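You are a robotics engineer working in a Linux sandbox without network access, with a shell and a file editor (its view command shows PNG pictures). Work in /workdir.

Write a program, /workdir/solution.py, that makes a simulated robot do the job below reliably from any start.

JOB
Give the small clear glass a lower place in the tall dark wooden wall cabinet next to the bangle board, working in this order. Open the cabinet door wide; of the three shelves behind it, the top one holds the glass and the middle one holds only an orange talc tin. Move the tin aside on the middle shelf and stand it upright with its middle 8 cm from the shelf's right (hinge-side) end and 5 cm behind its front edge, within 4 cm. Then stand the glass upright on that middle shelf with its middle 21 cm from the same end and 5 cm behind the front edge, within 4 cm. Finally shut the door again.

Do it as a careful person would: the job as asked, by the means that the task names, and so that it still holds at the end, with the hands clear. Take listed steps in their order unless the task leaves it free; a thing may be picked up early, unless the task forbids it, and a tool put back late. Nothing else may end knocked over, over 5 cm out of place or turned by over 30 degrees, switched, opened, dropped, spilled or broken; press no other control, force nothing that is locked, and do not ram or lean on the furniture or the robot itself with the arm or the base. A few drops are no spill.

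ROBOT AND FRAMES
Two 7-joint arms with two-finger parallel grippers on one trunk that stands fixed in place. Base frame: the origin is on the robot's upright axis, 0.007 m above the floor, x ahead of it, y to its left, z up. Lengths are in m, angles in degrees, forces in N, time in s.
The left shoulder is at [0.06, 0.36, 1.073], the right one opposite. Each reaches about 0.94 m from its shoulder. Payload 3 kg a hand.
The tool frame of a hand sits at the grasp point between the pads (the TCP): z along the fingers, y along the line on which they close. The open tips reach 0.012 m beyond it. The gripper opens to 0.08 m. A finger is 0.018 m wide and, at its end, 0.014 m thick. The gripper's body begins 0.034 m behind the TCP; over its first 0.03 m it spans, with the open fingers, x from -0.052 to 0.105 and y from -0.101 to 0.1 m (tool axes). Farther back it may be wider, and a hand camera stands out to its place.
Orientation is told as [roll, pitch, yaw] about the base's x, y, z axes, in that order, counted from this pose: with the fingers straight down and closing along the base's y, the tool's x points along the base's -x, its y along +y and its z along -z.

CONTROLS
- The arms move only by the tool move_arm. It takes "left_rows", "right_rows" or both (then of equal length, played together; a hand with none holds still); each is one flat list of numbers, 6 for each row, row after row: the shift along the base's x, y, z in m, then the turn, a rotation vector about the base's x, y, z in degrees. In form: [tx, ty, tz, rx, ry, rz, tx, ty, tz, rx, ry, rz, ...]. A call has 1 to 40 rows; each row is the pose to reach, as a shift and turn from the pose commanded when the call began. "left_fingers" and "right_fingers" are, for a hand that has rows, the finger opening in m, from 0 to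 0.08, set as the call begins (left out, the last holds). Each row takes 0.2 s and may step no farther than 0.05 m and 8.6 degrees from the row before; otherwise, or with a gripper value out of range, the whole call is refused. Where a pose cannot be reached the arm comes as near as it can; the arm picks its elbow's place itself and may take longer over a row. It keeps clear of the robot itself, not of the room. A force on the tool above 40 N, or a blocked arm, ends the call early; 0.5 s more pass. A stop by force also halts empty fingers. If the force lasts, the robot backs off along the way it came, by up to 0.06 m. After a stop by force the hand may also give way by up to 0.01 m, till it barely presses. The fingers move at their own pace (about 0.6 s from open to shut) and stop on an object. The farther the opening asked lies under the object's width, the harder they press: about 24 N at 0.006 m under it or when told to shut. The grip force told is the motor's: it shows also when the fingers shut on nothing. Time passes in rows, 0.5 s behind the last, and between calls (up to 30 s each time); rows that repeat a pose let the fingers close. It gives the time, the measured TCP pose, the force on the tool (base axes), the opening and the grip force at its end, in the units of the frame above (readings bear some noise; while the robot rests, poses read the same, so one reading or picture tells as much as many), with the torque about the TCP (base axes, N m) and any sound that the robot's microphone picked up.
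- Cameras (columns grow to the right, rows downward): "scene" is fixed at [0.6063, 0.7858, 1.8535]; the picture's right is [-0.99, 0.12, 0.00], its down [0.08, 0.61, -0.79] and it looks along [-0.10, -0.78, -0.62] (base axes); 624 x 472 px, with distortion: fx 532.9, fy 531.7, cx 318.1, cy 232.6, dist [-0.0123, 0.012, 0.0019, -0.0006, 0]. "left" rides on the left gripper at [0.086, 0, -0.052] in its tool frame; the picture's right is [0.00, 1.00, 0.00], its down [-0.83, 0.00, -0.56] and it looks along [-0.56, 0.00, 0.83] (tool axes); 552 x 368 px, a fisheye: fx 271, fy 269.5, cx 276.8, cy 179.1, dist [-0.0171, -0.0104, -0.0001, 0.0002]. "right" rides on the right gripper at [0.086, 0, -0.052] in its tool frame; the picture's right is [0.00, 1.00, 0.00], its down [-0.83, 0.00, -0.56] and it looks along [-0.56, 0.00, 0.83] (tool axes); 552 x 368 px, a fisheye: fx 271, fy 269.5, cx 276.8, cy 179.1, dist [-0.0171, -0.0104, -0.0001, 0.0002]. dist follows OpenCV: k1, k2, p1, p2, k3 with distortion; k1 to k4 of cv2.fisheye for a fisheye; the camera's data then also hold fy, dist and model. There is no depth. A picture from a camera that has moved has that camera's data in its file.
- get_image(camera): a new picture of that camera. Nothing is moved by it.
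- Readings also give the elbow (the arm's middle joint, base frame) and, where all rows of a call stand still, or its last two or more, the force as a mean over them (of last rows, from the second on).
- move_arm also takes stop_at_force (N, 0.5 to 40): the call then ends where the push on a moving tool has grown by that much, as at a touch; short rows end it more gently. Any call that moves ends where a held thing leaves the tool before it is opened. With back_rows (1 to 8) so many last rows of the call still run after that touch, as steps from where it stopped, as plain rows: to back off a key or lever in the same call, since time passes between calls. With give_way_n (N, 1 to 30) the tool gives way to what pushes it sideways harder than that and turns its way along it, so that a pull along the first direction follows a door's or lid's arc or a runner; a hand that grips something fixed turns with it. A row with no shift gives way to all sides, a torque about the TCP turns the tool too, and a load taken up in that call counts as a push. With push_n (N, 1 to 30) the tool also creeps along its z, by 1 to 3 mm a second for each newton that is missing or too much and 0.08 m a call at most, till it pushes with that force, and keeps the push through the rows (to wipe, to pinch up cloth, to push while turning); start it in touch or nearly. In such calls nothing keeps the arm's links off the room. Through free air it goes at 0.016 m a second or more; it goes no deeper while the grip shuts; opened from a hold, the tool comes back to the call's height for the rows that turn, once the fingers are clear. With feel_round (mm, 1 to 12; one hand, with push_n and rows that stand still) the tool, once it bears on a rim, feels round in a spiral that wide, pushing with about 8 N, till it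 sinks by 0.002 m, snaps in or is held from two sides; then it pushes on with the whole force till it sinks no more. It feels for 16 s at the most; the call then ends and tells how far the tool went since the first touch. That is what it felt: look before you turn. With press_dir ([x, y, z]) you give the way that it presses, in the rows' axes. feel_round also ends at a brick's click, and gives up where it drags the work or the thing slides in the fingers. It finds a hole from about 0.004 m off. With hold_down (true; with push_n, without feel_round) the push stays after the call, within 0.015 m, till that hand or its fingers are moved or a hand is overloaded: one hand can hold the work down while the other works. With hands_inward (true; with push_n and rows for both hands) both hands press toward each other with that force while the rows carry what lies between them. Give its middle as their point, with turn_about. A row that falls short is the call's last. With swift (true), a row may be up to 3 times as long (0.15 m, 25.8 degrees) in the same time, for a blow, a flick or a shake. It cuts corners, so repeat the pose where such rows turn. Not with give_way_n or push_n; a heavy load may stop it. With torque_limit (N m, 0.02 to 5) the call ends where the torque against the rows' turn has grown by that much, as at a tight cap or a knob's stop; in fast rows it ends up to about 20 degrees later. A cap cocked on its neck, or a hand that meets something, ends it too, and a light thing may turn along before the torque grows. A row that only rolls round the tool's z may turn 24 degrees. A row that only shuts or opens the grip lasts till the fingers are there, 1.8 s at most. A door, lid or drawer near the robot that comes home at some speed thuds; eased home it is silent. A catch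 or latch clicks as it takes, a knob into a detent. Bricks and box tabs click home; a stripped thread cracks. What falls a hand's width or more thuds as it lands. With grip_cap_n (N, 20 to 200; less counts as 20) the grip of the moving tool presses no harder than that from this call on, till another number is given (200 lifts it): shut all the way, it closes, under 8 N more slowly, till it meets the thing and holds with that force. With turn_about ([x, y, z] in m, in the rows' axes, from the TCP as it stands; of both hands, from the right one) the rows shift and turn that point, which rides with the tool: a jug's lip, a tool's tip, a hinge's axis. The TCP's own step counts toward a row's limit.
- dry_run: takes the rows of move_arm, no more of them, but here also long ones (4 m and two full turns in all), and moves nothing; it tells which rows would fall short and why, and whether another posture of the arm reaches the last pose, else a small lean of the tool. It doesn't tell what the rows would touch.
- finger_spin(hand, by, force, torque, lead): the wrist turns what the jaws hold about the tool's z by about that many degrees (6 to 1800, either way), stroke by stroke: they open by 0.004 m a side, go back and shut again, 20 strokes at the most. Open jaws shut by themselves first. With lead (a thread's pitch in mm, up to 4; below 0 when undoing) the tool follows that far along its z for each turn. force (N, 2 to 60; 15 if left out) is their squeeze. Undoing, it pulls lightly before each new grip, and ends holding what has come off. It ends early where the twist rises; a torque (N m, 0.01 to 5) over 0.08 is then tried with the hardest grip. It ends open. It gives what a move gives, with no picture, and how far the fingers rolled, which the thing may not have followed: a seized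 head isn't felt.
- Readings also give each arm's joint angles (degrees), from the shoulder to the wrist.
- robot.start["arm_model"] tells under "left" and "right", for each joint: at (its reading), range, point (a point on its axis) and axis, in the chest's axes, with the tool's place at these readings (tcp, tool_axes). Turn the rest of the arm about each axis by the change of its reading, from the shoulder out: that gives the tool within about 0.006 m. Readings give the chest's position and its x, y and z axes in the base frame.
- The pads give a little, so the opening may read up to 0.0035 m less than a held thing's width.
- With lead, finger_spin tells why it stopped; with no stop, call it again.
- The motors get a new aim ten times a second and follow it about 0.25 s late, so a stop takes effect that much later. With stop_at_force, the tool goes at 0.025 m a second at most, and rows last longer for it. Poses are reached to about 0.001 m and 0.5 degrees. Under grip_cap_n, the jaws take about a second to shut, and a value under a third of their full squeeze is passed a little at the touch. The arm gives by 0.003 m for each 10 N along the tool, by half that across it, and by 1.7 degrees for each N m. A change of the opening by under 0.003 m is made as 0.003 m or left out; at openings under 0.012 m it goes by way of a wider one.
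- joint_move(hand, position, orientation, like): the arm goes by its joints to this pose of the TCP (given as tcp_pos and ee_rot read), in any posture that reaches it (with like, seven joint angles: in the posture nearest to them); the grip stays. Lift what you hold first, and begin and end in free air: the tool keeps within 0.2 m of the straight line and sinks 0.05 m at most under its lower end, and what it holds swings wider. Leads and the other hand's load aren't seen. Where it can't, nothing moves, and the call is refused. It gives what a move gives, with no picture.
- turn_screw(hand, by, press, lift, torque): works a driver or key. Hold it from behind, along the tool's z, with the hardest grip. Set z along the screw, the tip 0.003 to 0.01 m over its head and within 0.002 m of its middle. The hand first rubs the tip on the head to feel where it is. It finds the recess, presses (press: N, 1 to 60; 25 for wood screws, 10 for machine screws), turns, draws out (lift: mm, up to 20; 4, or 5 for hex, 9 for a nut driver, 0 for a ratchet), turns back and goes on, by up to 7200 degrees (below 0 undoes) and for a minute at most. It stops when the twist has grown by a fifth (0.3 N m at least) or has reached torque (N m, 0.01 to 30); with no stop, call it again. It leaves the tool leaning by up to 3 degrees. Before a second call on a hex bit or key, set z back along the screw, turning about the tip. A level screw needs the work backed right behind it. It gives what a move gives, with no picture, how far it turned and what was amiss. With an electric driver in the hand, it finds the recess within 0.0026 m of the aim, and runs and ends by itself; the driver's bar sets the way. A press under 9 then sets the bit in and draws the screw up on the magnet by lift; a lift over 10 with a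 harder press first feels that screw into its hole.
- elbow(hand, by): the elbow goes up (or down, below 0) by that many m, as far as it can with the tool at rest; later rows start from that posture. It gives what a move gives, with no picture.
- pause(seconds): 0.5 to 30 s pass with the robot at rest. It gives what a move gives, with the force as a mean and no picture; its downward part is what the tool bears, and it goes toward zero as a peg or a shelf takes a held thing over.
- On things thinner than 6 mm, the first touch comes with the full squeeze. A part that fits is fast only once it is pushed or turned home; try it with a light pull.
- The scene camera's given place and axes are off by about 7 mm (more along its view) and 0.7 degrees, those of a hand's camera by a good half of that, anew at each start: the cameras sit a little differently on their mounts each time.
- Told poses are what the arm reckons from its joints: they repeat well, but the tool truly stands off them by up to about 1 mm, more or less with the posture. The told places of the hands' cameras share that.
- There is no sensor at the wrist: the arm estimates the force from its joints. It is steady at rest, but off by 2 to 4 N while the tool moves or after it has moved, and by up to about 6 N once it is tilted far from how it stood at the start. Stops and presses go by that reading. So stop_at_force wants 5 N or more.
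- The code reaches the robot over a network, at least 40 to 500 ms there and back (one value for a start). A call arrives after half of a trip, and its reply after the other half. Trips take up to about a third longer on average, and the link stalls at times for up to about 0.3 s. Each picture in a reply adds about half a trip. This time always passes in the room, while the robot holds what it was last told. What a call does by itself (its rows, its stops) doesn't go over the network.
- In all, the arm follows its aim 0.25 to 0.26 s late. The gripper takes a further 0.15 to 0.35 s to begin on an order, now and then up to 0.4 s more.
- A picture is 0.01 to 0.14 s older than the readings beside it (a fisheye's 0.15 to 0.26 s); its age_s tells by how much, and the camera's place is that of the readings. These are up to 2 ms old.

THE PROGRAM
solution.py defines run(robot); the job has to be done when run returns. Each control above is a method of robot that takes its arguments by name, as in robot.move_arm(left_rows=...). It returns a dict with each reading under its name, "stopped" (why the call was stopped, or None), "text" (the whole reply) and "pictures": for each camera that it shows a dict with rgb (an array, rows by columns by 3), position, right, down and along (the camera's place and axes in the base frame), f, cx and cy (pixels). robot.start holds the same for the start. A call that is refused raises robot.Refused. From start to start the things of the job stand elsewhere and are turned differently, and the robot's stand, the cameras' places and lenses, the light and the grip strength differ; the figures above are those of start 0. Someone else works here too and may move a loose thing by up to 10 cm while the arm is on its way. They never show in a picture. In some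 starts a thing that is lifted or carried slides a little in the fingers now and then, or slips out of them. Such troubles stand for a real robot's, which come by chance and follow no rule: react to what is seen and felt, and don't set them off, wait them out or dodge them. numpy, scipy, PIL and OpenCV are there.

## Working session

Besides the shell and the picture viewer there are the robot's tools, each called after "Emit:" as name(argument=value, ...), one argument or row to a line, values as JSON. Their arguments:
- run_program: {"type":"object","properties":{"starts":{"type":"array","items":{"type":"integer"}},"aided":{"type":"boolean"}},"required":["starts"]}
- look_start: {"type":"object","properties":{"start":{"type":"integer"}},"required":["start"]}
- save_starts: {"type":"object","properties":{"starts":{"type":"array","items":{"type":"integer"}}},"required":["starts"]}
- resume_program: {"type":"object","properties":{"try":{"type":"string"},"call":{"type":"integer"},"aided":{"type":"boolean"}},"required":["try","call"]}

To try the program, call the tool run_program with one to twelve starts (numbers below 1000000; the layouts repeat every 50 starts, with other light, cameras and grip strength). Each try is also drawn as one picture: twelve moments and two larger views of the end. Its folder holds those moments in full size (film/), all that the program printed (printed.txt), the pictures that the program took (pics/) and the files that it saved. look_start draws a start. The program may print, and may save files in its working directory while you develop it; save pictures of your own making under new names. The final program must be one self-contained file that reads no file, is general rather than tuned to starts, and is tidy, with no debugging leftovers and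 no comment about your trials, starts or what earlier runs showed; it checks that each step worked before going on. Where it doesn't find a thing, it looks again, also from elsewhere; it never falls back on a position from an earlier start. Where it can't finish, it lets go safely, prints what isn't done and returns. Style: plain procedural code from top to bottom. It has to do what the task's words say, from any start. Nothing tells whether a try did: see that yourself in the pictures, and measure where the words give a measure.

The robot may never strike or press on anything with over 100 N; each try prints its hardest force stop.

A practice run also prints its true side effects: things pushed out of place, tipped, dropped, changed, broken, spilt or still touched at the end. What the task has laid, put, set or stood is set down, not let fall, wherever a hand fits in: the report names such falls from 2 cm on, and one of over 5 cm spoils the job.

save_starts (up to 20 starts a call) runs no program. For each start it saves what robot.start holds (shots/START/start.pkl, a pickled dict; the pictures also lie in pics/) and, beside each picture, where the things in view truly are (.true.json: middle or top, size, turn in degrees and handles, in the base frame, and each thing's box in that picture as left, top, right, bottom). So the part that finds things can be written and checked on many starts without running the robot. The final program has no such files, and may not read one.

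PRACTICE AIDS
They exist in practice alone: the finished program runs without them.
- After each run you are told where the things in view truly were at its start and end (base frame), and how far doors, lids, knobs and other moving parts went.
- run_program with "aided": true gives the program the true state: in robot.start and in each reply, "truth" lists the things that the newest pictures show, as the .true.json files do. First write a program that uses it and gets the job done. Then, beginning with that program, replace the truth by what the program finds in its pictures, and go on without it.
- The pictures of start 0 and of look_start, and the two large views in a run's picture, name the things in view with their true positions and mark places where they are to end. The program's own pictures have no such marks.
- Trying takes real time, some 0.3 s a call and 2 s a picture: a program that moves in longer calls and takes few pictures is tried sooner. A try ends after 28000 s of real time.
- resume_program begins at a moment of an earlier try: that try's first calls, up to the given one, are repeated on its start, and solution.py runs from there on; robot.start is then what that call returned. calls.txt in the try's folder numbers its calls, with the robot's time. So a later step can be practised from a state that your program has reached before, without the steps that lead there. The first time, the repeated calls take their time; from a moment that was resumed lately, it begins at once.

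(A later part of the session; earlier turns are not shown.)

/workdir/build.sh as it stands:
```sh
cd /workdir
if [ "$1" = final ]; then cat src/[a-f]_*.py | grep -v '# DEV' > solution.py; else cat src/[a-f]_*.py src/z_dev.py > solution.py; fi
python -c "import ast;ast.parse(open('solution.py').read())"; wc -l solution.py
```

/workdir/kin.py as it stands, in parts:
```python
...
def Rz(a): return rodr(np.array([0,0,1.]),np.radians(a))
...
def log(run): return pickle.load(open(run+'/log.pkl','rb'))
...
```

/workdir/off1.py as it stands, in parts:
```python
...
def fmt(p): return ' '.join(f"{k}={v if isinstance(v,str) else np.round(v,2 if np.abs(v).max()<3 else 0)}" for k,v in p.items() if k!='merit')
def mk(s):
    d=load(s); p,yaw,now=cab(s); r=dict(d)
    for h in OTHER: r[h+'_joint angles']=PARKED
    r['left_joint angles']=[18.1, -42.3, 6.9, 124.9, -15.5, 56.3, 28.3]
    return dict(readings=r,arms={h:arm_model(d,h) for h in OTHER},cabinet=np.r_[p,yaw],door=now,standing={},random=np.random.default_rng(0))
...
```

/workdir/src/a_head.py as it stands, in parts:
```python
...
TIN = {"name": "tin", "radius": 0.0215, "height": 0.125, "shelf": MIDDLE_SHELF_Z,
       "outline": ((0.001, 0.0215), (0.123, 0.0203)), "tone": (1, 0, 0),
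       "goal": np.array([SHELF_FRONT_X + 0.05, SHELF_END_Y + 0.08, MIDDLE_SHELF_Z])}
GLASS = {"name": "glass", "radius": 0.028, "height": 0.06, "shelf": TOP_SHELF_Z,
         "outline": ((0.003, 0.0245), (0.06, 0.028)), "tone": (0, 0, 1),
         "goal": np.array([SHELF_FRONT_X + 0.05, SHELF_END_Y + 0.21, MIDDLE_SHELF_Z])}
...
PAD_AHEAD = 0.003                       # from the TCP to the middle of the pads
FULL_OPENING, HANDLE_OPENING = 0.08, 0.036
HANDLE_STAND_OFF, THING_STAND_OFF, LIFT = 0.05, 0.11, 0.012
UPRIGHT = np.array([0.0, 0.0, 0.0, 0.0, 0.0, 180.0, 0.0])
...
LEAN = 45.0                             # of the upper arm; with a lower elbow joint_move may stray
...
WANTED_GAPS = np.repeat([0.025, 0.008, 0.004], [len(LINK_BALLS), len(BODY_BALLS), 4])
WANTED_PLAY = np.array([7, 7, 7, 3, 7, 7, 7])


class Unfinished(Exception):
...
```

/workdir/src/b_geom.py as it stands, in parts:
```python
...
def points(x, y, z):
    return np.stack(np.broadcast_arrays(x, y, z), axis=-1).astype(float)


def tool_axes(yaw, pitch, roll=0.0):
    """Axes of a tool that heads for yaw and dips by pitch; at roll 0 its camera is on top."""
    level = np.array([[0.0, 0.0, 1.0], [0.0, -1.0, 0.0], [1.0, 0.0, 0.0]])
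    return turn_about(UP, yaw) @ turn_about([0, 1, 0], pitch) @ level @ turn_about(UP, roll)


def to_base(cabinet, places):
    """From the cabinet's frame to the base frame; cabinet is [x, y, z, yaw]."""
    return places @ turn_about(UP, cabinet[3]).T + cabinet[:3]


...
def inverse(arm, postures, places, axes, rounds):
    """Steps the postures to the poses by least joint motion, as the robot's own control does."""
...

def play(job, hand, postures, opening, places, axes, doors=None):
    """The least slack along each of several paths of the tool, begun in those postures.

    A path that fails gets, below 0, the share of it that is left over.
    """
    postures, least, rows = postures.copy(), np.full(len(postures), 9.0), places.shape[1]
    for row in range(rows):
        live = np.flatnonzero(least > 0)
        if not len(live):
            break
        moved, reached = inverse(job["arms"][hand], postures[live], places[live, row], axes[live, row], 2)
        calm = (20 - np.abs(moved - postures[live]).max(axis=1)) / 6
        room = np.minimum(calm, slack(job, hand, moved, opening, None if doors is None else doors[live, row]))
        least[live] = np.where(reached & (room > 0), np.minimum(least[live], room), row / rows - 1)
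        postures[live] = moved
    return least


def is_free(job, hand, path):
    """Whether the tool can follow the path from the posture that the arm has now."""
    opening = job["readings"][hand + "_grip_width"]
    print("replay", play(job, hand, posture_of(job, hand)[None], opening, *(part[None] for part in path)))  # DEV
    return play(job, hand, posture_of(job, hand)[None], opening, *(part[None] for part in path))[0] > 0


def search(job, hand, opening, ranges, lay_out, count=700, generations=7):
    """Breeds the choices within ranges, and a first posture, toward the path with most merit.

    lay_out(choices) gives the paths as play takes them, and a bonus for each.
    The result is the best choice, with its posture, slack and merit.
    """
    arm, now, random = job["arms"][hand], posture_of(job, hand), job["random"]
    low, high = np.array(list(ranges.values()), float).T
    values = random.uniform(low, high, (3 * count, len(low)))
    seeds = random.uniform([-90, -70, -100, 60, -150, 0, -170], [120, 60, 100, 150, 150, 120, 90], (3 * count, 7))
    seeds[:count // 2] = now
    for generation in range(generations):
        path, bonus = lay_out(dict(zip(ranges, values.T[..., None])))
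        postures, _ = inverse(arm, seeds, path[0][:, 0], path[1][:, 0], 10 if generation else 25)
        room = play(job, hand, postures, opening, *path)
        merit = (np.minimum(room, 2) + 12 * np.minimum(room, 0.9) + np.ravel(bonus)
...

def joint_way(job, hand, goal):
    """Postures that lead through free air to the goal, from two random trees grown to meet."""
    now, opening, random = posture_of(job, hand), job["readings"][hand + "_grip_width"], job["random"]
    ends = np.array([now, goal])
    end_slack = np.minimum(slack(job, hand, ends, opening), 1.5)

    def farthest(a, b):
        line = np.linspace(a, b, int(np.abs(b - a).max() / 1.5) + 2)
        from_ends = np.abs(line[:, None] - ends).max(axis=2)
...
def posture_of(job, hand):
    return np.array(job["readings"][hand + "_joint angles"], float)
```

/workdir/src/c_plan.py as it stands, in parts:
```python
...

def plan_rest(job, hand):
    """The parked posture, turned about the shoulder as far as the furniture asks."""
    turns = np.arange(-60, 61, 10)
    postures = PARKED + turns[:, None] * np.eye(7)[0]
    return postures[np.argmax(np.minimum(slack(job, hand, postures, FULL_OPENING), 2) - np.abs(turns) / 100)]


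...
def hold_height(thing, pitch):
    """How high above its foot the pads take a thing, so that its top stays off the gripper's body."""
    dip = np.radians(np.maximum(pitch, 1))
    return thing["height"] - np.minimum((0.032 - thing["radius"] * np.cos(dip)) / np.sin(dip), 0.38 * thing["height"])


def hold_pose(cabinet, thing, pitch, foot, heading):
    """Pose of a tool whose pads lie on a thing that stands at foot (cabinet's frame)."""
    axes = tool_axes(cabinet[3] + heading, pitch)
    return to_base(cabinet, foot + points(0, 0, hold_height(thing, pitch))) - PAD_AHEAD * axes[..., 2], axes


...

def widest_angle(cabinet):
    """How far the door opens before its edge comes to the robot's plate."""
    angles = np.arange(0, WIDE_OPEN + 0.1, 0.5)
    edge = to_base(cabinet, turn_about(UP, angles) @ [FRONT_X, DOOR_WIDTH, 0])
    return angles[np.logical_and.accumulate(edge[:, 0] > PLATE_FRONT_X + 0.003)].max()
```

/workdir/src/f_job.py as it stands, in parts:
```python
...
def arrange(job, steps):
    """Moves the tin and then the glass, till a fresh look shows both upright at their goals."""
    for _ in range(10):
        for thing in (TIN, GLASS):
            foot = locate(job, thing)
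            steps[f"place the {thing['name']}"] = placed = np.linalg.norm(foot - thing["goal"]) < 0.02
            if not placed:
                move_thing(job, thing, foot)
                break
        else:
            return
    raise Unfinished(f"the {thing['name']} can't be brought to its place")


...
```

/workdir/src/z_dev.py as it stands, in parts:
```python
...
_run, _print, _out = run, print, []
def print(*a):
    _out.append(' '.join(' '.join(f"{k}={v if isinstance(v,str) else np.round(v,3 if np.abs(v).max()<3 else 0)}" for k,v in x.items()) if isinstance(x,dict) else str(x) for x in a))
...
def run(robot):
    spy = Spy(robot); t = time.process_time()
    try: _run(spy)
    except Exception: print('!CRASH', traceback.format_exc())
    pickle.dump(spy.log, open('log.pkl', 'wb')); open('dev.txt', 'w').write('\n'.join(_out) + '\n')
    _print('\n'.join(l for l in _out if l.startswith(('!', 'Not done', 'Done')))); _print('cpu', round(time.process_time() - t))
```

```bash
cd /workdir && python - <<'E'
s=open('src/z_dev.py').read()
s=s.replace("l.startswith(('!', 'Not done', 'Done')))); _print('cpu', round(time.process_time() - t))","l.startswith(('!CRASH', '!!', 'Not done', 'Done'))))")
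open('src/z_dev.py','w').write(s)
s=open('src/f_job.py').read()
s=s.replace("for _ in range(10):\n        for thing","for _ in range(5):\n        for thing")
open('src/f_job.py','w').write(s)
E
tail -2 src/z_dev.py; sh build.sh
```

```text
    pickle.dump(spy.log, open('log.pkl', 'wb')); open('dev.txt', 'w').write('\n'.join(_out) + '\n')
    _print('\n'.join(l for l in _out if l.startswith(('!CRASH', '!!', 'Not done', 'Done'))))
1006 solution.py
```

Emit:
run_program(
  starts=[13,14,15,17,18,19,20,21,22,23,24,25],
  aided=true,
)

```text
start 13: the program ran to its end; ended at 300 s after 224 calls; force stops 0; side effects: none; picture: runs/020_start13/film.png
truly, at the start (base frame, m): dark cabinet door middle [0.638, -0.024, 1.107], turned to 20.6 degrees (shut 0.0, open 110.0); talc tin middle [0.776, -0.032, 1.008], turned -97.0 degrees; dark cabinet middle shelf top [0.83, -0.039, 0.945], turned -97.0 degrees; blending glass middle [0.756, -0.111, 1.345], turned -97.0 degrees; necklace card middle [0.735, 0.315, 1.238], turned -97.0 degrees; hair clip card middle [0.756, 0.494, 1.238], turned -97.0 degrees; earring card middle [0.735, 0.315, 1.508], turned -97.0 degrees; necklace card middle [0.756, 0.494, 1.508], turned -97.0 degrees; body spray can middle [0.778, 0.069, 1.4], turned -98.0 degrees; necklace card middle [0.757, 0.697, 1.378], turned -97.0 degrees; necklace card middle [0.765, 0.695, 1.234], turned -97.0 degrees; necklace card middle [0.735, 0.315, 0.938], turned -97.0 degrees; body spray can middle [0.77, -0.004, 1.4], turned -94.0 degrees
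truly, at the end (base frame, m): dark cabinet door middle [0.457, -0.221, 1.107], turned to 95.3 degrees (shut 0.0, open 110.0); talc tin middle [0.769, -0.15, 1.008], turned -124.0 degrees; dark cabinet middle shelf top [0.83, -0.039, 0.945], turned -97.0 degrees; blending glass middle [0.799, -0.176, 1.345], turned -88.0 degrees; body spray can middle [0.77, -0.004, 1.4], turned -94.0 degrees; body spray can middle [0.778, 0.069, 1.4], turned -98.0 degrees; face wash tube middle [0.779, 0.143, 1.39], turned -101.0 degrees; talc tin middle [0.777, -0.051, 1.77], turned -97.0 degrees; talc tin middle [0.77, -0.115, 1.77], turned -96.0 degrees; talc tin middle [0.757, -0.178, 1.77], turned -96.0 degrees; earring card middle [0.735, 0.315, 1.508], turned -97.0 degrees; bangle middle [0.823, -0.411, 1.44], turned -97.0 degrees
truly, parts that move: dark cabinet door turns from 0 (shut) to 110 (open) degrees: 20.6 at the start, 20.6 to 95.3 on the way, 95.3 at the end; turntable switch slides from 0 (shut) to 2 (open) mm: -0 at the start, -0 to -0 on the way, -0 at the end; turntable plate turns from 0 (shut) to 360 (open) degrees: -0 at the start, -0 to -0 on the way, -0 at the end
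Not done: place the glass, shut the door (the glass can't be brought to its place).

start 14: the program ran to its end; ended at 286 s after 195 calls; force stops 0; side effects: none; picture: runs/020_start14/film.png
truly, at the start (base frame, m): dark cabinet door middle [0.747, 0.07, 1.12], turned to 0.0 degrees (shut 0.0, open 110.0); necklace card middle [0.717, 0.409, 1.25], turned -89.0 degrees; earring card middle [0.717, 0.409, 1.52], turned -89.0 degrees; hair clip card middle [0.713, 0.589, 1.25], turned -89.0 degrees; necklace card middle [0.713, 0.589, 1.52], turned -89.0 degrees; necklace card middle [0.717, 0.409, 0.95], turned -89.0 degrees; bangle middle [0.915, -0.576, 1.283], turned -89.0 degrees; bangle middle [0.946, -0.436, 1.453], turned -89.0 degrees; earring card middle [0.951, -0.295, 1.135], turned -89.0 degrees; turntable switch middle [0.639, -0.373, 0.884], slid to -0.0 (shut 0.0, open 0.002); bangle middle [0.915, -0.576, 1.453], turned -89.0 degrees; turntable plate middle [0.747, -0.37, 0.898], turned to -0.0 degrees (shut 0.0, open 360.0)
truly, at the end (base frame, m): dark cabinet door middle [0.519, -0.16, 1.12], turned to 95.0 degrees (shut 0.0, open 110.0); talc tin middle [0.818, -0.058, 1.02], turned -111.0 degrees; dark cabinet middle shelf top [0.861, 0.073, 0.958], turned -89.0 degrees; blending glass middle [0.828, -0.061, 1.358], turned -89.0 degrees; body spray can middle [0.79, 0.098, 1.413], turned -86.0 degrees; body spray can middle [0.787, 0.172, 1.413], turned -90.0 degrees; face wash tube middle [0.778, 0.245, 1.403], turned -92.0 degrees; soap box middle [0.8, 0.131, 1.74], turned 3.0 degrees; talc tin middle [0.811, 0.053, 1.783], turned -89.0 degrees; soap box middle [0.845, 0.132, 1.74], turned 131.0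 degrees; talc tin middle [0.813, -0.012, 1.783], turned -88.0 degrees; soap box middle [0.799, 0.229, 1.725], turned -85.0 degrees; talc tin middle [0.809, -0.075, 1.783], turned -88.0 degrees; talc tin middle [0.869, 0.054, 1.783], turned -93.0 degrees; earring card middle [0.717, 0.409, 1.52], turned -89.0 degrees; talc tin middle [0.874, -0.074, 1.783], turned -84.0 degrees
truly, parts that move: dark cabinet door turns from 0 (shut) to 110 (open) degrees: 0 at the start, 0 to 95.2 on the way, 95 at the end; turntable switch slides from 0 (shut) to 2 (open) mm: -0 at the start, -0 to -0 on the way, -0 at the end; turntable plate turns from 0 (shut) to 360 (open) degrees: -0 at the start, -0 to -0 on the way, -0 at the end
Not done: place the glass, shut the door (the glass can't be brought to its place).

start 15: the program ran to its end; ended at 361 s after 265 calls; force stops 0; side effects: none; picture: runs/020_start15/film.png
truly, at the start (base frame, m): dark cabinet door middle [0.608, 0.056, 1.118], turned to 12.6 degrees (shut 0.0, open 110.0); talc tin middle [0.719, 0.055, 1.018], turned -91.0 degrees; blending glass middle [0.707, -0.024, 1.356], turned -91.0 degrees; bangle middle [0.837, -0.317, 1.281], turned -91.0 degrees; bangle middle [0.802, -0.316, 1.451], turned -91.0 degrees; bangle middle [0.835, -0.457, 1.451], turned -91.0 degrees; bangle middle [0.797, -0.596, 1.281], turned -91.0 degrees; earring card middle [0.845, -0.317, 1.133], turned -91.0 degrees; bangle middle [0.832, -0.597, 1.451], turned -91.0 degrees; earring card middle [0.84, -0.597, 1.133], turned -91.0 degrees; turntable plate middle [0.638, -0.383, 0.895], turned to -0.0 degrees (shut 0.0, open 360.0); earring card middle [0.64, 0.397, 1.518], turned -91.0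 degrees; turntable switch middle [0.53, -0.381, 0.882], slid to -0.0 (shut 0.0, open 0.002); glass cleaner trigger middle [0.775, -0.626, 1.036], turned to -0.0 degrees (shut 0.0, open 20.0); body spray can middle [0.71, 0.157, 1.41], turned -93.0 degrees; body spray can middle [0.709, 0.083, 1.41], turned -88.0 degrees
truly, at the end (base frame, m): dark cabinet door middle [0.657, 0.057, 1.118], turned to 0.0 degrees (shut 0.0, open 110.0); earring card middle [0.64, 0.397, 1.518], turned -91.0 degrees; soap box middle [0.711, 0.116, 1.723], turned -89.0 degrees; necklace card middle [0.64, 0.397, 1.248], turned -91.0 degrees; talc tin middle [0.72, 0.037, 1.78], turned -91.0 degrees; talc tin middle [0.719, -0.028, 1.78], turned -90.0 degrees; talc tin middle [0.713, -0.091, 1.78], turned -90.0 degrees
truly, parts that move: dark cabinet door turns from 0 (shut) to 110 (open) degrees: 12.6 at the start, 0 to 95.7 on the way, 0 at the end; turntable plate turns from 0 (shut) to 360 (open) degrees: -0 at the start, -0 to -0 on the way, -0 at the end; turntable switch slides from 0 (shut) to 2 (open) mm: -0 at the start, -0 to -0 on the way, -0 at the end; glass cleaner trigger turns from 0 (shut) to 20 (open) degrees: -0 at the start, -0 to -0 on the way, -0 at the end
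Done: the tin and the glass stand on the middle shelf, and the door is shut.

start 17: the program ran to its end; ended at 475 s after 278 calls; force stops 0; side effects: none; picture: runs/020_start17/film.png
truly, at the start (base frame, m): dark cabinet door middle [0.662, 0.107, 1.11], turned to 0.0 degrees (shut 0.0, open 110.0); earring card middle [0.605, 0.442, 1.51], turned -84.0 degrees
truly, at the end (base frame, m): dark cabinet door middle [0.662, 0.107, 1.11], turned to -0.0 degrees (shut 0.0, open 110.0); earring card middle [0.605, 0.442, 1.51], turned -84.0 degrees; soap box middle [0.709, 0.172, 1.715], turned -82.0 degrees; soap box middle [0.701, 0.269, 1.703], turned -81.0 degrees; necklace card middle [0.605, 0.442, 1.24], turned -84.0 degrees; talc tin middle [0.727, 0.095, 1.773], turned -84.0 degrees; talc tin middle [0.735, 0.03, 1.773], turned -83.0 degrees; talc tin middle [0.736, -0.033, 1.773], turned -83.0 degrees
truly, parts that move: dark cabinet door turns from 0 (shut) to 110 (open) degrees: 0 at the start, 0 to 95.5 on the way, -0 at the end; turntable switch slides from 0 (shut) to 2 (open) mm: -0 at the start, -0 to -0 on the way, -0 at the end; turntable plate turns from 0 (shut) to 360 (open) degrees: -0 at the start, -0 to -0 on the way, -0 at the end
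Done: the tin and the glass stand on the middle shelf, and the door is shut.

start 18: the program ran to its end; ended at 416 s after 260 calls; force stops 0; side effects: none; picture: runs/020_start18/film.png
truly, at the start (base frame, m): dark cabinet door middle [0.731, 0.076, 1.11], turned to 0.0 degrees (shut 0.0, open 110.0)
truly, at the end (base frame, m): dark cabinet door middle [0.731, 0.076, 1.11], turned to 0.0 degrees (shut 0.0, open 110.0); earring card middle [0.704, 0.415, 1.51], turned -89.0 degrees; necklace card middle [0.704, 0.415, 1.24], turned -89.0 degrees
truly, parts that move: dark cabinet door turns from 0 (shut) to 110 (open) degrees: 0 at the start, 0 to 95.3 on the way, 0 at the end; turntable switch slides from 0 (shut) to 2 (open) mm: -0 at the start, -0 to -0 on the way, -0 at the end; turntable plate turns from 0 (shut) to 360 (open) degrees: -0 at the start, -0 to -0 on the way, -0 at the end
Done: the tin and the glass stand on the middle shelf, and the door is shut.

start 19: the program ran to its end; ended at 465 s after 271 calls; force stops 0; side effects: none; picture: runs/020_start19/film.png
truly, at the start (base frame, m): dark cabinet door middle [0.689, 0.007, 1.102], turned to 0.0 degrees (shut 0.0, open 110.0); necklace card middle [0.687, 0.347, 1.233], turned -93.0 degrees; earring card middle [0.687, 0.347, 1.503], turned -93.0 degrees; hair clip card middle [0.698, 0.526, 1.233], turned -93.0 degrees; necklace card middle [0.698, 0.526, 1.503], turned -93.0 degrees; necklace card middle [0.686, 0.73, 1.373], turned -93.0 degrees; necklace card middle [0.694, 0.728, 1.229], turned -93.0 degrees; necklace card middle [0.687, 0.347, 0.933], turned -93.0 degrees; necklace card middle [0.678, 0.727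, 1.549], turned -93.0 degrees
truly, at the end (base frame, m): dark cabinet door middle [0.689, 0.007, 1.102], turned to 0.0 degrees (shut 0.0, open 110.0); earring card middle [0.687, 0.347, 1.503], turned -93.0 degrees; necklace card middle [0.687, 0.347, 1.233], turned -93.0 degrees; talc tin middle [0.748, -0.081, 1.765], turned -92.0 degrees
truly, parts that move: dark cabinet door turns from 0 (shut) to 110 (open) degrees: 0 at the start, 0 to 95.3 on the way, 0 at the end; turntable switch slides from 0 (shut) to 2 (open) mm: -0 at the start, -0 to -0 on the way, -0 at the end; turntable plate turns from 0 (shut) to 360 (open) degrees: -0 at the start, -0 to -0 on the way, -0 at the end
Done: the tin and the glass stand on the middle shelf, and the door is shut.

start 20: the program ran to its end; ended at 374 s after 251 calls; force stops 0; side effects: none; picture: runs/020_start20/film.png
truly, at the start (base frame, m): dark cabinet door middle [0.726, 0.094, 1.119], turned to 0.0 degrees (shut 0.0, open 110.0); bangle middle [0.874, -0.278, 1.452], turned -91.0 degrees; bangle middle [0.909, -0.278, 1.282], turned -91.0 degrees; bangle middle [0.871, -0.558, 1.282], turned -91.0 degrees; bangle middle [0.909, -0.278, 1.452], turned -91.0 degrees; bangle middle [0.871, -0.558, 1.452], turned -91.0 degrees; bangle middle [0.906, -0.558, 1.282], turned -91.0 degrees; earring card middle [0.917, -0.279, 1.134], turned -91.0 degrees; bangle middle [0.906, -0.558, 1.452], turned -91.0 degrees; turntable switch middle [0.602, -0.345, 0.883], slid to -0.0 (shut 0.0, open 0.002); turntable plate middle [0.71, -0.346, 0.897], turned to -0.0 degrees (shut 0.0, open 360.0); earring card middle [0.914, -0.559, 1.134], turned -91.0 degrees; glass cleaner trigger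 middle [0.848, -0.588, 1.037], turned to -0.0 degrees (shut 0.0, open 20.0)
truly, at the end (base frame, m): dark cabinet door middle [0.726, 0.094, 1.119], turned to 0.0 degrees (shut 0.0, open 110.0); earring card middle [0.708, 0.434, 1.519], turned -91.0 degrees; soap box middle [0.781, 0.153, 1.739], turned 1.0 degrees; soap box middle [0.826, 0.153, 1.724], turned -93.0 degrees; necklace card middle [0.708, 0.434, 1.249], turned -91.0 degrees; talc tin middle [0.789, 0.075, 1.782], turned -91.0 degrees; talc tin middle [0.789, 0.01, 1.782], turned -90.0 degrees; talc tin middle [0.783, -0.054, 1.782], turned -90.0 degrees
truly, parts that move: dark cabinet door turns from 0 (shut) to 110 (open) degrees: 0 at the start, 0 to 95.1 on the way, 0 at the end; turntable switch slides from 0 (shut) to 2 (open) mm: -0 at the start, -0 to -0 on the way, -0 at the end; turntable plate turns from 0 (shut) to 360 (open) degrees: -0 at the start, -0 to -0 on the way, -0 at the end; glass cleaner trigger turns from 0 (shut) to 20 (open) degrees: -0 at the start, -0 to -0 on the way, -0 at the end
Done: the tin and the glass stand on the middle shelf, and the door is shut.

start 21: the program ran to its end; ended at 404 s after 246 calls; force stops 0; side effects: none; picture: runs/020_start21/film.png
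truly, at the start (base frame, m): dark cabinet door middle [0.616, -0.073, 1.107], turned to 20.3 degrees (shut 0.0, open 110.0); talc tin middle [0.745, -0.068, 1.007], turned -91.0 degrees; dark cabinet middle shelf top [0.807, -0.069, 0.945], turned -91.0 degrees; blending glass middle [0.733, -0.148, 1.345], turned -91.0 degrees; necklace card middle [0.679, 0.274, 1.237], turned -91.0 degrees; hair clip card middle [0.683, 0.454, 1.237], turned -91.0 degrees; earring card middle [0.679, 0.274, 1.507], turned -91.0 degrees; necklace card middle [0.683, 0.454, 1.507], turned -91.0 degrees; face wash tube middle [0.731, 0.106, 1.39], turned -95.0 degrees; necklace card middle [0.665, 0.656, 1.377], turned -91.0 degrees; necklace card middle [0.673, 0.655, 1.234], turned -91.0 degrees; body spray can middle [0.737, 0.033, 1.4], turned -93.0 degrees; earring card middle [0.682, 0.662, 1.089], turned -91.0 degrees; necklace card middle [0.679, 0.274, 0.937], turned -91.0 degrees; body spray can middle [0.737, -0.041, 1.4], turned -88.0 degrees
truly, at the end (base frame, m): dark cabinet door middle [0.693, -0.066, 1.107], turned to -0.0 degrees (shut 0.0, open 110.0); earring card middle [0.679, 0.274, 1.507], turned -91.0 degrees; soap box middle [0.748, -0.008, 1.712], turned -89.0 degrees; soap box middle [0.752, 0.089, 1.7], turned -88.0 degrees; necklace card middle [0.679, 0.274, 1.237], turned -91.0 degrees; talc tin middle [0.756, -0.087, 1.77], turned -91.0 degrees; talc tin middle [0.755, -0.151, 1.77], turned -90.0 degrees; talc tin middle [0.814, -0.088, 1.77], turned -96.0 degrees; talc tin middle [0.748, -0.215, 1.77], turned -91.0 degrees
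truly, parts that move: dark cabinet door turns from 0 (shut) to 110 (open) degrees: 20.3 at the start, -0 to 95.2 on the way, -0 at the end; turntable switch slides from 0 (shut) to 2 (open) mm: -0 at the start, -0 to -0 on the way, -0 at the end; turntable plate turns from 0 (shut) to 360 (open) degrees: -0 at the start, -0 to -0 on the way, -0 at the end
Done: the tin and the glass stand on the middle shelf, and the door is shut.

start 22: the program ran to its end; ended at 475 s after 270 calls; force stops 0; side effects: none; picture: runs/020_start22/film.png
truly, at the start (base frame, m): dark cabinet door middle [0.636, 0.042, 1.119], turned to 21.6 degrees (shut 0.0, open 110.0); talc tin middle [0.772, 0.062, 1.019], turned -86.0 degrees; dark cabinet middle shelf top [0.831, 0.067, 0.956], turned -86.0 degrees; blending glass middle [0.768, -0.019, 1.356], turned -86.0 degrees; necklace card middle [0.668, 0.395, 1.249], turned -86.0 degrees; earring card middle [0.668, 0.395, 1.519], turned -86.0 degrees; hair clip card middle [0.654, 0.574, 1.249], turned -86.0 degrees; necklace card middle [0.668, 0.395, 0.949], turned -86.0 degrees; bangle middle [0.919, -0.579, 1.282], turned -86.0 degrees; earring card middle [0.94, -0.296, 1.134], turned -86.0 degrees; necklace card middle [0.624, 0.774, 1.245], turned -86.0 degrees; turntable switch middle [0.632, -0.39, 0.882], slid to -0.0 (shut 0.0, open 0.002); bangle middle [0.919, -0.579, 1.452], turned -86.0 degrees; bangle middle [0.954, -0.576, 1.282], turned -86.0 degrees; turntable plate middle [0.74, -0.382, 0.896], turned to -0.0 degrees (shut 0.0, open 360.0)
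truly, at the end (base frame, m): dark cabinet door middle [0.717, 0.058, 1.119], turned to -0.0 degrees (shut 0.0, open 110.0); earring card middle [0.668, 0.395, 1.519], turned -86.0 degrees; necklace card middle [0.668, 0.395, 1.249], turned -86.0 degrees; talc tin middle [0.787, -0.084, 1.781], turned -85.0 degrees
truly, parts that move: dark cabinet door turns from 0 (shut) to 110 (open) degrees: 21.6 at the start, -0 to 95.3 on the way, -0 at the end; turntable switch slides from 0 (shut) to 2 (open) mm: -0 at the start, -0 to -0 on the way, -0 at the end; turntable plate turns from 0 (shut) to 360 (open) degrees: -0 at the start, -0 to -0 on the way, -0 at the end
Done: the tin and the glass stand on the middle shelf, and the door is shut.

start 23: the program ran to its end; ended at 412 s after 263 calls; force stops 0; side effects: none; picture: runs/020_start23/film.png
truly, at the start (base frame, m): dark cabinet door middle [0.753, 0.028, 1.119], turned to 0.0 degrees (shut 0.0, open 110.0); necklace card middle [0.743, 0.368, 1.249], turned -92.0 degrees; hair clip card middle [0.749, 0.548, 1.249], turned -92.0 degrees; earring card middle [0.743, 0.368, 1.519], turned -92.0 degrees; necklace card middle [0.749, 0.548, 1.519], turned -92.0 degrees; necklace card middle [0.743, 0.368, 0.949], turned -92.0 degrees; necklace card middle [0.733, 0.751, 1.389], turned -92.0 degrees; necklace card middle [0.742, 0.75, 1.246], turned -92.0 degrees
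truly, at the end (base frame, m): dark cabinet door middle [0.753, 0.028, 1.119], turned to -0.0 degrees (shut 0.0, open 110.0); earring card middle [0.743, 0.368, 1.519], turned -92.0 degrees; necklace card middle [0.743, 0.368, 1.249], turned -92.0 degrees; talc tin middle [0.814, -0.058, 1.782], turned -91.0 degrees; talc tin middle [0.807, -0.121, 1.782], turned -91.0 degrees
truly, parts that move: dark cabinet door turns from 0 (shut) to 110 (open) degrees: 0 at the start, 0 to 95.1 on the way, -0 at the end; turntable switch slides from 0 (shut) to 2 (open) mm: -0 at the start, -0 to -0 on the way, -0 at the end; turntable plate turns from 0 (shut) to 360 (open) degrees: -0 at the start, -0 to -0 on the way, -0 at the end
Done: the tin and the glass stand on the middle shelf, and the door is shut.

start 24: the program ran to its end; ended at 338 s after 210 calls; force stops 0; side effects: none; picture: runs/020_start24/film.png
truly, at the start (base frame, m): dark cabinet door middle [0.625, 0.023, 1.113], turned to 10.4 degrees (shut 0.0, open 110.0); necklace card middle [0.66, 0.362, 1.243], turned -93.0 degrees; hair clip card middle [0.67, 0.542, 1.243], turned -93.0 degrees; earring card middle [0.66, 0.362, 1.513], turned -93.0 degrees; necklace card middle [0.66, 0.362, 0.943], turned -93.0 degrees; necklace card middle [0.657, 0.745, 1.383], turned -93.0 degrees; necklace card middle [0.665, 0.744, 1.239], turned -93.0 degrees
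truly, at the end (base frame, m): dark cabinet door middle [0.42, -0.191, 1.113], turned to 95.3 degrees (shut 0.0, open 110.0); talc tin middle [0.726, -0.111, 1.013], turned -137.0 degrees; dark cabinet middle shelf top [0.779, 0.016, 0.95], turned -93.0 degrees; blending glass middle [0.718, -0.156, 1.35], turned -92.0 degrees; body spray can middle [0.714, 0.046, 1.405], turned -90.0 degrees; body spray can middle [0.715, 0.12, 1.405], turned -95.0 degrees; face wash tube middle [0.712, 0.194, 1.395], turned -97.0 degrees; talc tin middle [0.716, -0.128, 1.775], turned -92.0 degrees; earring card middle [0.66, 0.362, 1.513], turned -93.0 degrees; bangle middle [0.798, -0.356, 1.446], turned -93.0 degrees
truly, parts that move: dark cabinet door turns from 0 (shut) to 110 (open) degrees: 10.4 at the start, 10.4 to 95.3 on the way, 95.3 at the end; turntable switch slides from 0 (shut) to 2 (open) mm: -0 at the start, -0 to -0 on the way, -0 at the end; turntable plate turns from 0 (shut) to 360 (open) degrees: -0 at the start, -0 to -0 on the way, -0 at the end
Not done: place the glass, shut the door (the glass can't be brought to its place).

start 25: the program ran to its end; ended at 450 s after 266 calls; force stops 0; side effects: none; picture: runs/020_start25/film.png
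truly, at the start (base frame, m): dark cabinet door middle [0.791, 0.057, 1.12], turned to 0.0 degrees (shut 0.0, open 110.0); necklace card middle [0.777, 0.397, 1.25], turned -92.0 degrees; earring card middle [0.777, 0.397, 1.52], turned -92.0 degrees; hair clip card middle [0.782, 0.577, 1.25], turned -92.0 degrees; necklace card middle [0.782, 0.577, 1.52], turned -92.0 degrees; necklace card middle [0.777, 0.397, 0.95], turned -92.0 degrees
truly, at the end (base frame, m): dark cabinet door middle [0.791, 0.057, 1.12], turned to 0.0 degrees (shut 0.0, open 110.0); earring card middle [0.777, 0.397, 1.52], turned -92.0 degrees; necklace card middle [0.777, 0.397, 1.25], turned -92.0 degrees; talc tin middle [0.854, 0.037, 1.783], turned -92.0 degrees; talc tin middle [0.853, -0.028, 1.783], turned -90.0 degrees; talc tin middle [0.912, 0.035, 1.783], turned -96.0 degrees; talc tin middle [0.846, -0.091, 1.783], turned -91.0 degrees
truly, parts that move: dark cabinet door turns from 0 (shut) to 110 (open) degrees: 0 at the start, 0 to 94.5 on the way, 0 at the end; turntable switch slides from 0 (shut) to 2 (open) mm: -0 at the start, -0 to -0 on the way, -0 at the end; turntable plate turns from 0 (shut) to 360 (open) degrees: -0 at the start, -0 to -0 on the way, -0 at the end
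Done: the tin and the glass stand on the middle shelf, and the door is shut.
```

```bash
cd /workdir && export OMP_NUM_THREADS=1 OPENBLAS_NUM_THREADS=1 && cat > ev.py <<'E'
import sys,glob,re,kin,numpy as np
from kin import Rz
from scipy.spatial.transform import Rotation as R
for run in sorted(glob.glob(sys.argv[1]),key=lambda r:(r[:8],int(r.split('start')[1]))):
    L=kin.log(run); D=[t for n,k,r in L for t in r.get('truth',[]) if t['name']=='dark cabinet door'][0]
    p=np.array(D['pivot']); h=np.array(D['handles'][0]); yaw=np.degrees(np.arctan2(-(h-p)[0],(h-p)[1]))-D['now']-4.6
    rd={}; last={}; ev=[]; rel={}; cans={}
    for i,(n,k,r) in enumerate(L):
        if n!='get_image': rd.update(r)
        for t in r.get('truth') or []:
            H={'talc tin':.125,'blending glass':.06,'body spray can':.17}.get(t['name'])
            if not H or t['centre'][2]>1.7: continue
            c=(np.array(t['centre'])-p)@Rz(yaw)-[0,0,H/2]; nm=t['name'].split()[-1]
            if nm=='can':
                if c[1]<.29 and c[2]>1.2: cans.setdefault(0,c); cans[1]=c
                continue
            if nm=='tin' and abs(t['size'][2]-.125)>.001 and t['tilt']<5: continue
            held=rd['left_grip_force']>8 and np.linalg.norm(np.array(t['centre'])-rd['left_tcp_pos'])<.09
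            if held:
                A=R.from_euler('xyz',rd['left_ee_rot'],degrees=True).as_matrix(); q=(np.array(t['centre'])-rd['left_tcp_pos'])@A
                if nm in rel and np.linalg.norm(q-rel[nm])>.003: ev.append(f"{i}:slide {nm} {((q-rel[nm])@A.T*1e3).round()} tilt{t['tilt']}")
                rel[nm]=q
            else:
                if nm in last and np.linalg.norm(c-last[nm][0])>.006: ev.append(f"{i}:{'fell' if nm in rel else 'jump'} {nm} {last[nm][0].round(3)}->{c.round(3)} tilt{t['tilt']}")
                rel.pop(nm,None)
            last[nm]=(c,t['tilt'])
    txt=open(run+'/dev.txt').read()
    e=lambda nm,g:f"{((last[nm][0]-g)*1e3).round().astype(int)}{'' if last[nm][1]<3 else ' TILT'}"
    print(run[5:],'OK ' if 'Done:' in txt else 'BAD',e('tin',[.082,.09,.95]),e('glass',[.082,.22,.95]),'can',cans[0][:2].round(3),round(np.linalg.norm(cans[1]-cans[0])*1e3),'sl',[float(x) for x in re.findall(r'!(?:carry|swing).*slack=(\S+)',txt)][:6],*ev)
E
python ev.py 'runs/0[12][0789]_*' 2>&1 | grep -v '^010' | cut -c1-330
```

```text
017_start1 OK  [ 2 -2  0] [0 0 0] can [0.072 0.247] 0 sl [2.116, 2.042, 1.999, 0.861, 2.065] 120:slide tin [ 1. -0. -8.] tilt0 165:slide glass [-2. -1.  2.] tilt4
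017_start2 OK  [ 0 -1  0] [4 1 0] can [0.073 0.246] 0 sl [2.089, 2.0, 2.359, 0.798, 2.296, 2.28]
017_start5 OK  [-1 -1 -1] [1 0 0] can [0.059 0.246] 0 sl [2.035, 2.009, 2.288, 2.042, 0.836, 2.067]
017_start6 OK  [ 0 -1  0] [4 0 0] can [0.073 0.246] 0 sl [2.036, 2.021, 2.06, 0.858, 2.016]
018_start1 BAD [ 18 124   0] [-10 -81 370] can [0.072 0.247] 0 sl []
019_start7 BAD [ 1  0 -1] [ -12 -165  370] can [0.06  0.247] 0 sl [1.535, 2.057, 1.108, -0.865, -0.865, -0.865] 166:jump glass [0.06 0.14 1.32]->[0.07  0.055 1.32 ] tilt0
019_start8 OK  [-1 -2  0] [-2  0  1] can [0.06  0.246] 0 sl [1.546, 0.735, 2.016, 1.781, 1.097, 0.912]
019_start9 OK  [ 0 -2  0] [0 0 0] can [0.073 0.246] 0 sl [1.985, 2.031, 1.119, 1.999]
019_start10 OK  [-2  0  0] [-1  0  0] can [0.063 0.246] 0 sl [2.004, 1.77, 1.11, 1.655]
019_start11 BAD [1 1 0] [  17 -155  370] can [0.058 0.246] 0 sl [1.938, 1.931, 1.088, -0.892, -0.892, -0.892] 166:jump glass [0.057 0.139 1.32 ]->[0.099 0.065 1.32 ] tilt0
019_start12 OK  [-1 -1  0] [-2 -1  0] can [0.065 0.246] 0 sl [1.695, 2.027, 1.097, 2.058]
019_start16 OK  [ 0 -1  0] [0 0 0] can [0.057 0.247] 0 sl [1.052, 1.849, 0.512, 0.932]
019_start35 OK  [-2  1  0] [-2  1  0] can [0.062 0.247] 0 sl [2.002, 2.131, 0.977, 2.027]
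020_start13 BAD [-1 12  0] [  32 -140  370] can [0.064 0.247] 0 sl [2.015, 2.0, 1.088, 1.089, -0.865, -0.865] 152:slide tin [  0.   6. -11.] tilt5 203:jump glass [0.063 0.139 1.32 ]->[0.114 0.08  1.32 ] tilt0
020_start14 BAD [-1 -1  0] [   9 -134  370] can [0.056 0.246] 0 sl [1.81, 1.959, 1.086, -0.865, -0.865, -0.865] 164:jump glass [0.056 0.139 1.32 ]->[0.091 0.086 1.32 ] tilt0
020_start15 OK  [-2 -1  0] [-1 -1  0] can [0.065 0.246] 0 sl [1.314, 2.001, 1.036, 1.657]
020_start17 OK  [ 0 -1  0] [-2  0  0] can [0.058 0.246] 0 sl [1.522, 2.038, 1.056, 2.068] 208:slide glass [-1. -1.  3.] tilt2
020_start18 OK  [-1 -2  0] [-2  0  0] can [0.06  0.246] 0 sl [1.639, 2.013, 1.122, 2.066]
020_start19 OK  [0 2 0] [0 2 0] can [0.056 0.246] 0 sl [1.692, 1.729, 1.114, 1.85]
020_start20 OK  [-2 -1  0] [-2 -1  0] can [0.072 0.246] 0 sl [1.512, 1.981, 1.118, 2.151]
020_start21 OK  [ 0 -2 -1] [-1  0  0] can [0.056 0.246] 0 sl [1.83, 1.924, 1.08, 1.749]
020_start22 OK  [ 1 -1  0] [-1  2  0] can [0.058 0.246] 0 sl [2.099, 2.034, 1.075, 1.969]
020_start23 OK  [-1 -2  0] [-1 -1  0] can [0.073 0.246] 0 sl [1.727, 1.99, 1.582, 2.059]
020_start24 BAD [-1  0  0] [  -6 -176  370] can [0.06  0.246] 0 sl [1.171, 1.882, 1.11, -0.892, -0.865, -0.865] 180:jump glass [0.059 0.139 1.32 ]->[0.076 0.044 1.32 ] tilt0
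020_start25 OK  [0 1 0] [0 1 0] can [0.072 0.246] 0 sl [1.78, 1.875, 0.65, 2.001]
```

```bash
cd /workdir && cp -r src src_v2 && export OMP_NUM_THREADS=1 OPENBLAS_NUM_THREADS=1 && python - <<'E'
s=open('src/b_geom.py').read()
a=s.index('def play('); b=s.index('def joint_way(')
s=s[:a]+'''def play(job, hand, postures, opening, places, axes, doors=None):
    """The slack at each pose of several paths of the tool, begun in those postures.

    Once a path is out of reach or deep in an obstacle, the rest of it gets FAILED.
    """
    postures, rooms = postures.copy(), np.full(places.shape[:2], FAILED)
    live = np.arange(len(postures))
    for row in range(places.shape[1]):
        moved, reached = inverse(job["arms"][hand], postures[live], places[live, row], axes[live, row], 2)
        calm = (20 - np.abs(moved - postures[live]).max(axis=1)) / 6
        room = np.minimum(calm, slack(job, hand, moved, opening, None if doors is None else doors[live, row]))
        postures[live], going = moved, reached & (room > FAILED)
        live = live[going]
        rooms[live, row] = room[going]
        if not len(live):
            break
    return rooms


def is_free(job, hand, path):
    """Whether the tool can follow the path from the posture that the arm has now."""
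    opening = job["readings"][hand + "_grip_width"]
    print("replay", play(job, hand, posture_of(job, hand)[None], opening, *(part[None] for part in path)).min())  # DEV
    return play(job, hand, posture_of(job, hand)[None], opening, *(part[None] for part in path)).min() > 0


def search(job, hand, opening, ranges, lay_out, count=700, generations=7):
    """Breeds the choices within ranges, and a first posture, toward the path with most merit.

    lay_out(choices) gives the paths as play takes them, and a bonus for each.
    The result is the best choice, with its posture, slack and merit.
    """
    arm, now, random = job["arms"][hand], posture_of(job, hand), job["random"]
    low, high = np.array(list(ranges.values()), float).T
    values = random.uniform(low, high, (3 * count, len(low)))
    seeds = random.uniform([-90, -70, -100, 60, -150, 0, -170], [120, 60, 100, 150, 150, 120, 90], (3 * count, 7))
    seeds[:count // 2] = now
    for generation in range(generations):
        path, bonus = lay_out(dict(zip(ranges, values.T[..., None])))
        postures, _ = inverse(arm, seeds, path[0][:, 0], path[1][:, 0], 10 if generation else 25)
        rooms = play(job, hand, postures, opening, *path)
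        least = rooms.min(axis=1)
        merit = (np.minimum(least, 2) + 12 * np.minimum(least, 0.9) + 6 * np.minimum(rooms, 1.3).mean(axis=1)
                 + np.ravel(bonus) - np.abs(postures - now).max(axis=1) / 300
                 - np.maximum(np.abs(postures[:, 1]) - LEAN, 0) / 20)
        order = np.argsort(-merit)[:count // 12]
        best = dict(zip(ranges, values[order[0]]), hand=hand, posture=postures[order[0]],
                    slack=least[order[0]], merit=merit[order[0]])
        parents, is_child = np.resize(order, count), np.arange(count)[:, None] >= len(order)
        spread = is_child * random.uniform(0.2, 1, (count, 1)) * 0.88 ** generation
        values = np.clip(values[parents] + spread * random.normal(0, (high - low) / 5, (count, len(low))), low, high)
        seeds = postures[parents] + spread * random.normal(0, 25, (count, 7))
    return best


'''+s[b:]
open('src/b_geom.py','w').write(s)
s=open('src/a_head.py').read()
s=s.replace("WANTED_PLAY = np.array([7, 7, 7, 3, 7, 7, 7])\n","WANTED_PLAY = np.array([7, 7, 7, 3, 7, 7, 7])\nFAILED = -2.0\n")
s=s.replace("0.05, 0.11, 0.012","0.05, 0.11, 0.018")
open('src/a_head.py','w').write(s)
s=open('src/c_plan.py').read()
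a=s.index('def hold_pose('); b=s.index('def widest_angle(')
s=s[:a]+'''def station(x=0.0, y=0.0, z=0.0, heading=0.0, dip=0.0, roll=0.0):
    """A place of a held thing's foot in the cabinet's frame, the tool's heading, and its tilt from the grasp."""
    return np.stack(np.broadcast_arrays(x, y, z, heading, dip, roll), axis=-1)


def hold_pose(cabinet, thing, pitch, stations):
    """Poses of a tool whose pads lie on a thing at those stations."""
    axes = tool_axes(cabinet[3] + stations[..., 3], pitch + stations[..., 4], stations[..., 5])
    pads = to_base(cabinet, stations[..., :3] + points(0, 0, hold_height(thing, pitch)))
    return pads - PAD_AHEAD * axes[..., 2], axes


def carry_stations(thing, foot, way):
    """The stations of the way in to a thing, of its carry to the goal, and of the way out."""
    def back(length, heading, rise):
        return station(-length * np.cos(np.radians(heading)), -length * np.sin(np.radians(heading)), rise)

    at, put = station(*foot, way["take"]), station(*thing["goal"], way["put"])
    near = at + back(way["near"], way["take"] + way["slant"], way["rise"])
    outside = station(way["out x"], foot[1] + way["out y"], near[..., 2] + way["out z"],
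                      way["take"] + way["out turn"], way["out dip"], way["out roll"])
    gate = (near + outside) / 2 + station(*(way["gate " + part] for part in ("x", "y", "z", "turn", "dip", "roll")))
    down = station(way["out x"], way["down y"], put[..., 2] + 2 * LIFT, way["put"] + way["down turn"])
    detour = [near, gate, outside, down] if foot[2] > thing["goal"][2] + 0.1 else []
    return ([outside, gate, near, at], [at + station(z=LIFT), *detour, put + station(z=LIFT), put],
            [put + back(THING_STAND_OFF, way["put"], LIFT)])


def carry_path(cabinet, thing, foot, way):
    stations, legs = sum(carry_stations(thing, foot, way), []), []
    counts = (6, 6, 3, 1, 2, 3, 3, 12, 6, 1, 4) if len(stations) > 8 else (3, 3, 3, 1, 7, 1, 5)
    for first, last, count in zip(stations, stations[1:], counts):
        legs.append(first + np.linspace(0, 1, count + 1)[bool(legs):, None] * (last - first))
    return hold_pose(cabinet, thing, way["pitch"], np.concatenate(legs, axis=-2))


def plan_carry(job, thing, foot):
    """How the left hand takes the thing from foot to its goal: straight from the front, or else winding in."""
    def lay_out(way):
        winding = sum(np.abs(way[name]) / (high - low) for name, (low, high) in WINDING_WAY.items() if name not in PLAIN_WAY)
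        return carry_path(job["cabinet"], thing, foot, way), -(way["pitch"] + np.abs(way["slant"])) / 60 - winding / 5

    plain = search(job, "left", FULL_OPENING, {**dict.fromkeys(WINDING_WAY, (0, 0)), **PLAIN_WAY}, lay_out)
    if plain["slack"] > 0.5:
        return plain
    return search(job, "left", FULL_OPENING, {**PLAIN_WAY, **WINDING_WAY}, lay_out, generations=22)


'''+s[b:]
s=s.replace("def plan_rest(",'''# The choices of a carry and their ranges. The winding way gets the wide gripper past the cans.
PLAIN_WAY = {"pitch": (8, 42), "take": (-40, 30), "slant": (-16, 5), "near": (0.048, 0.048), "rise": (LIFT, LIFT),
             "out x": (-0.08, -0.04), "out y": (-0.01, 0.04), "out turn": (-15, 15),
             "down y": (0.17, 0.27), "down turn": (-25, 15), "put": (-50, 10)}
WINDING_WAY = {"pitch": (8, 50), "take": (-75, 25), "slant": (-20, 70), "near": (0, 0.04), "rise": (0.035, 0.06),
               "out y": (-0.02, 0.08), "out z": (0, 0.08), "out turn": (-40, 45),
               "out dip": (-30, 15), "out roll": (-45, 45),
               "gate x": (-0.04, 0.06), "gate y": (-0.03, 0.04), "gate z": (0, 0.06), "gate turn": (-30, 20),
               "gate dip": (-20, 15), "gate roll": (-30, 30)}


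def plan_rest(''',1)
open('src/c_plan.py','w').write(s)
E
cat > off10.py <<'E'
import sys
from off1 import *
P=[(.070,.055),(.099,.065),(.114,.08),(.091,.086),(.076,.044),(.14,.1),(.06,.09),(.064,.139)]
for s in map(int,sys.argv[1:]):
    job=mk(s); job['door']=widest_angle(job['cabinet']); print(s,job['cabinet'],job['door'])
    job['standing']['c1']=(np.array([.064,.246,1.32]),.024,.17);job['standing']['c2']=(np.array([.064,.32,1.32]),.024,.17)
    job['standing']['tin']=(TIN['goal'],.0215,.125)
    for p in P:
        foot=np.r_[p,1.32]; job['standing']['glass']=(foot,.025,.06); t=time.time()
        b=plan_carry(job,GLASS,foot)
        print(p,'slack %.2f'%b['slack'],fmt({k:b[k] for k in ('pitch','take','near','rise','out turn','out dip','out roll','gate turn','gate dip','gate roll','out z','gate z')}),round(time.time()-t),flush=True)
E
time (python off10.py 7 > /tmp/a & python off10.py 25 > /tmp/b; wait); cat /tmp/a /tmp/b
```

```text
7 [ 0.691 -0.109 -0.001 -0.875] 95.0
(0.07, 0.055) slack 1.03 pitch=19.0 take=-57.0 near=0.02 rise=0.05 out turn=21.0 out dip=-0.81 out roll=-2.34 gate turn=-15.0 gate dip=-6.0 gate roll=-18.0 out z=0.02 gate z=0.06 46
(0.099, 0.065) slack 0.69 pitch=17.0 take=-50.0 near=0.01 rise=0.04 out turn=6.0 out dip=0.56 out roll=-15.0 gate turn=1.73 gate dip=-6.0 gate roll=14.0 out z=0.01 gate z=0.01 46
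(0.114, 0.08) slack 0.27 pitch=26.0 take=-28.0 near=0.0 rise=0.05 out turn=21.0 out dip=-0.81 out roll=-5.0 gate turn=8.0 gate dip=-11.0 gate roll=-9.0 out z=0.08 gate z=0.01 46
(0.091, 0.086) slack -0.03 pitch=36.0 take=-31.0 near=0.01 rise=0.06 out turn=23.0 out dip=-8.0 out roll=-5.0 gate turn=-3.0 gate dip=2.24 gate roll=-5.0 out z=0.02 gate z=0.05 47
(0.076, 0.044) slack 0.56 pitch=17.0 take=-61.0 near=0.02 rise=0.04 out turn=8.0 out dip=2.97 out roll=37.0 gate turn=1.74 gate dip=-12.0 gate roll=18.0 out z=0.08 gate z=0.05 40
(0.14, 0.1) slack 0.35 pitch=21.0 take=-11.0 near=0.02 rise=0.04 out turn=-12.0 out dip=-8.0 out roll=-42.0 gate turn=-11.0 gate dip=-1.32 gate roll=-29.0 out z=0.07 gate z=0.04 46
(0.06, 0.09) slack 0.87 pitch=15.0 take=-34.0 near=0.05 rise=0.02 out turn=7.0 out dip=0.0 out roll=0.0 gate turn=0.0 gate dip=0.0 gate roll=0.0 out z=0.0 gate z=0.0 11
(0.064, 0.139) slack 1.13 pitch=15.0 take=-0.94 near=0.05 rise=0.02 out turn=1.55 out dip=0.0 out roll=0.0 gate turn=0.0 gate dip=0.0 gate roll=0.0 out z=0.0 gate z=0.0 13
25 [ 0.771 -0.162  0.008 -1.811] 95.0
(0.07, 0.055) slack -2.00 pitch=8.0 take=-43.0 near=0.04 rise=0.05 out turn=15.0 out dip=-12.0 out roll=-1.81 gate turn=1.33 gate dip=2.14 gate roll=-8.0 out z=0.02 gate z=0.01 16
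(0.099, 0.065) slack -2.00 pitch=8.0 take=-35.0 near=0.04 rise=0.04 out turn=7.0 out dip=-6.0 out roll=-33.0 gate turn=-0.51 gate dip=-3.0 gate roll=14.0 out z=0.0 gate z=0.0 15
(0.114, 0.08) slack -2.00 pitch=8.0 take=-22.0 near=0.04 rise=0.04 out turn=29.0 out dip=3.0 out roll=-27.0 gate turn=-0.04 gate dip=4.0 gate roll=-0.9 out z=0.03 gate z=0.0 15
(0.091, 0.086) slack -2.00 pitch=8.0 take=-26.0 near=0.04 rise=0.04 out turn=24.0 out dip=-0.49 out roll=-44.0 gate turn=-1.75 gate dip=-8.0 gate roll=1.88 out z=0.01 gate z=0.05 17
(0.076, 0.044) slack -2.00 pitch=8.0 take=-44.0 near=0.04 rise=0.04 out turn=23.0 out dip=-6.0 out roll=19.0 gate turn=-0.4 gate dip=-1.42 gate roll=-0.03 out z=0.0 gate z=0.0 15
(0.14, 0.1) slack -2.00 pitch=8.0 take=-14.0 near=0.04 rise=0.05 out turn=16.0 out dip=-0.88 out roll=-44.0 gate turn=-0.58 gate dip=-0.02 gate roll=-0.13 out z=0.0 gate z=0.0 14
(0.06, 0.09) slack 0.91 pitch=14.0 take=-34.0 near=0.02 rise=0.04 out turn=18.0 out dip=11.0 out roll=-44.0 gate turn=-9.0 gate dip=-13.0 gate roll=0.96 out z=0.07 gate z=0.03 38
(0.064, 0.139) slack 0.92 pitch=14.0 take=-1.96 near=0.05 rise=0.02 out turn=-1.66 out dip=0.0 out roll=0.0 gate turn=0.0 gate dip=0.0 gate roll=0.0 out z=0.0 gate z=0.0 10
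real	4m55.061s
user	7m10.494s
sys	0m0.720s
```

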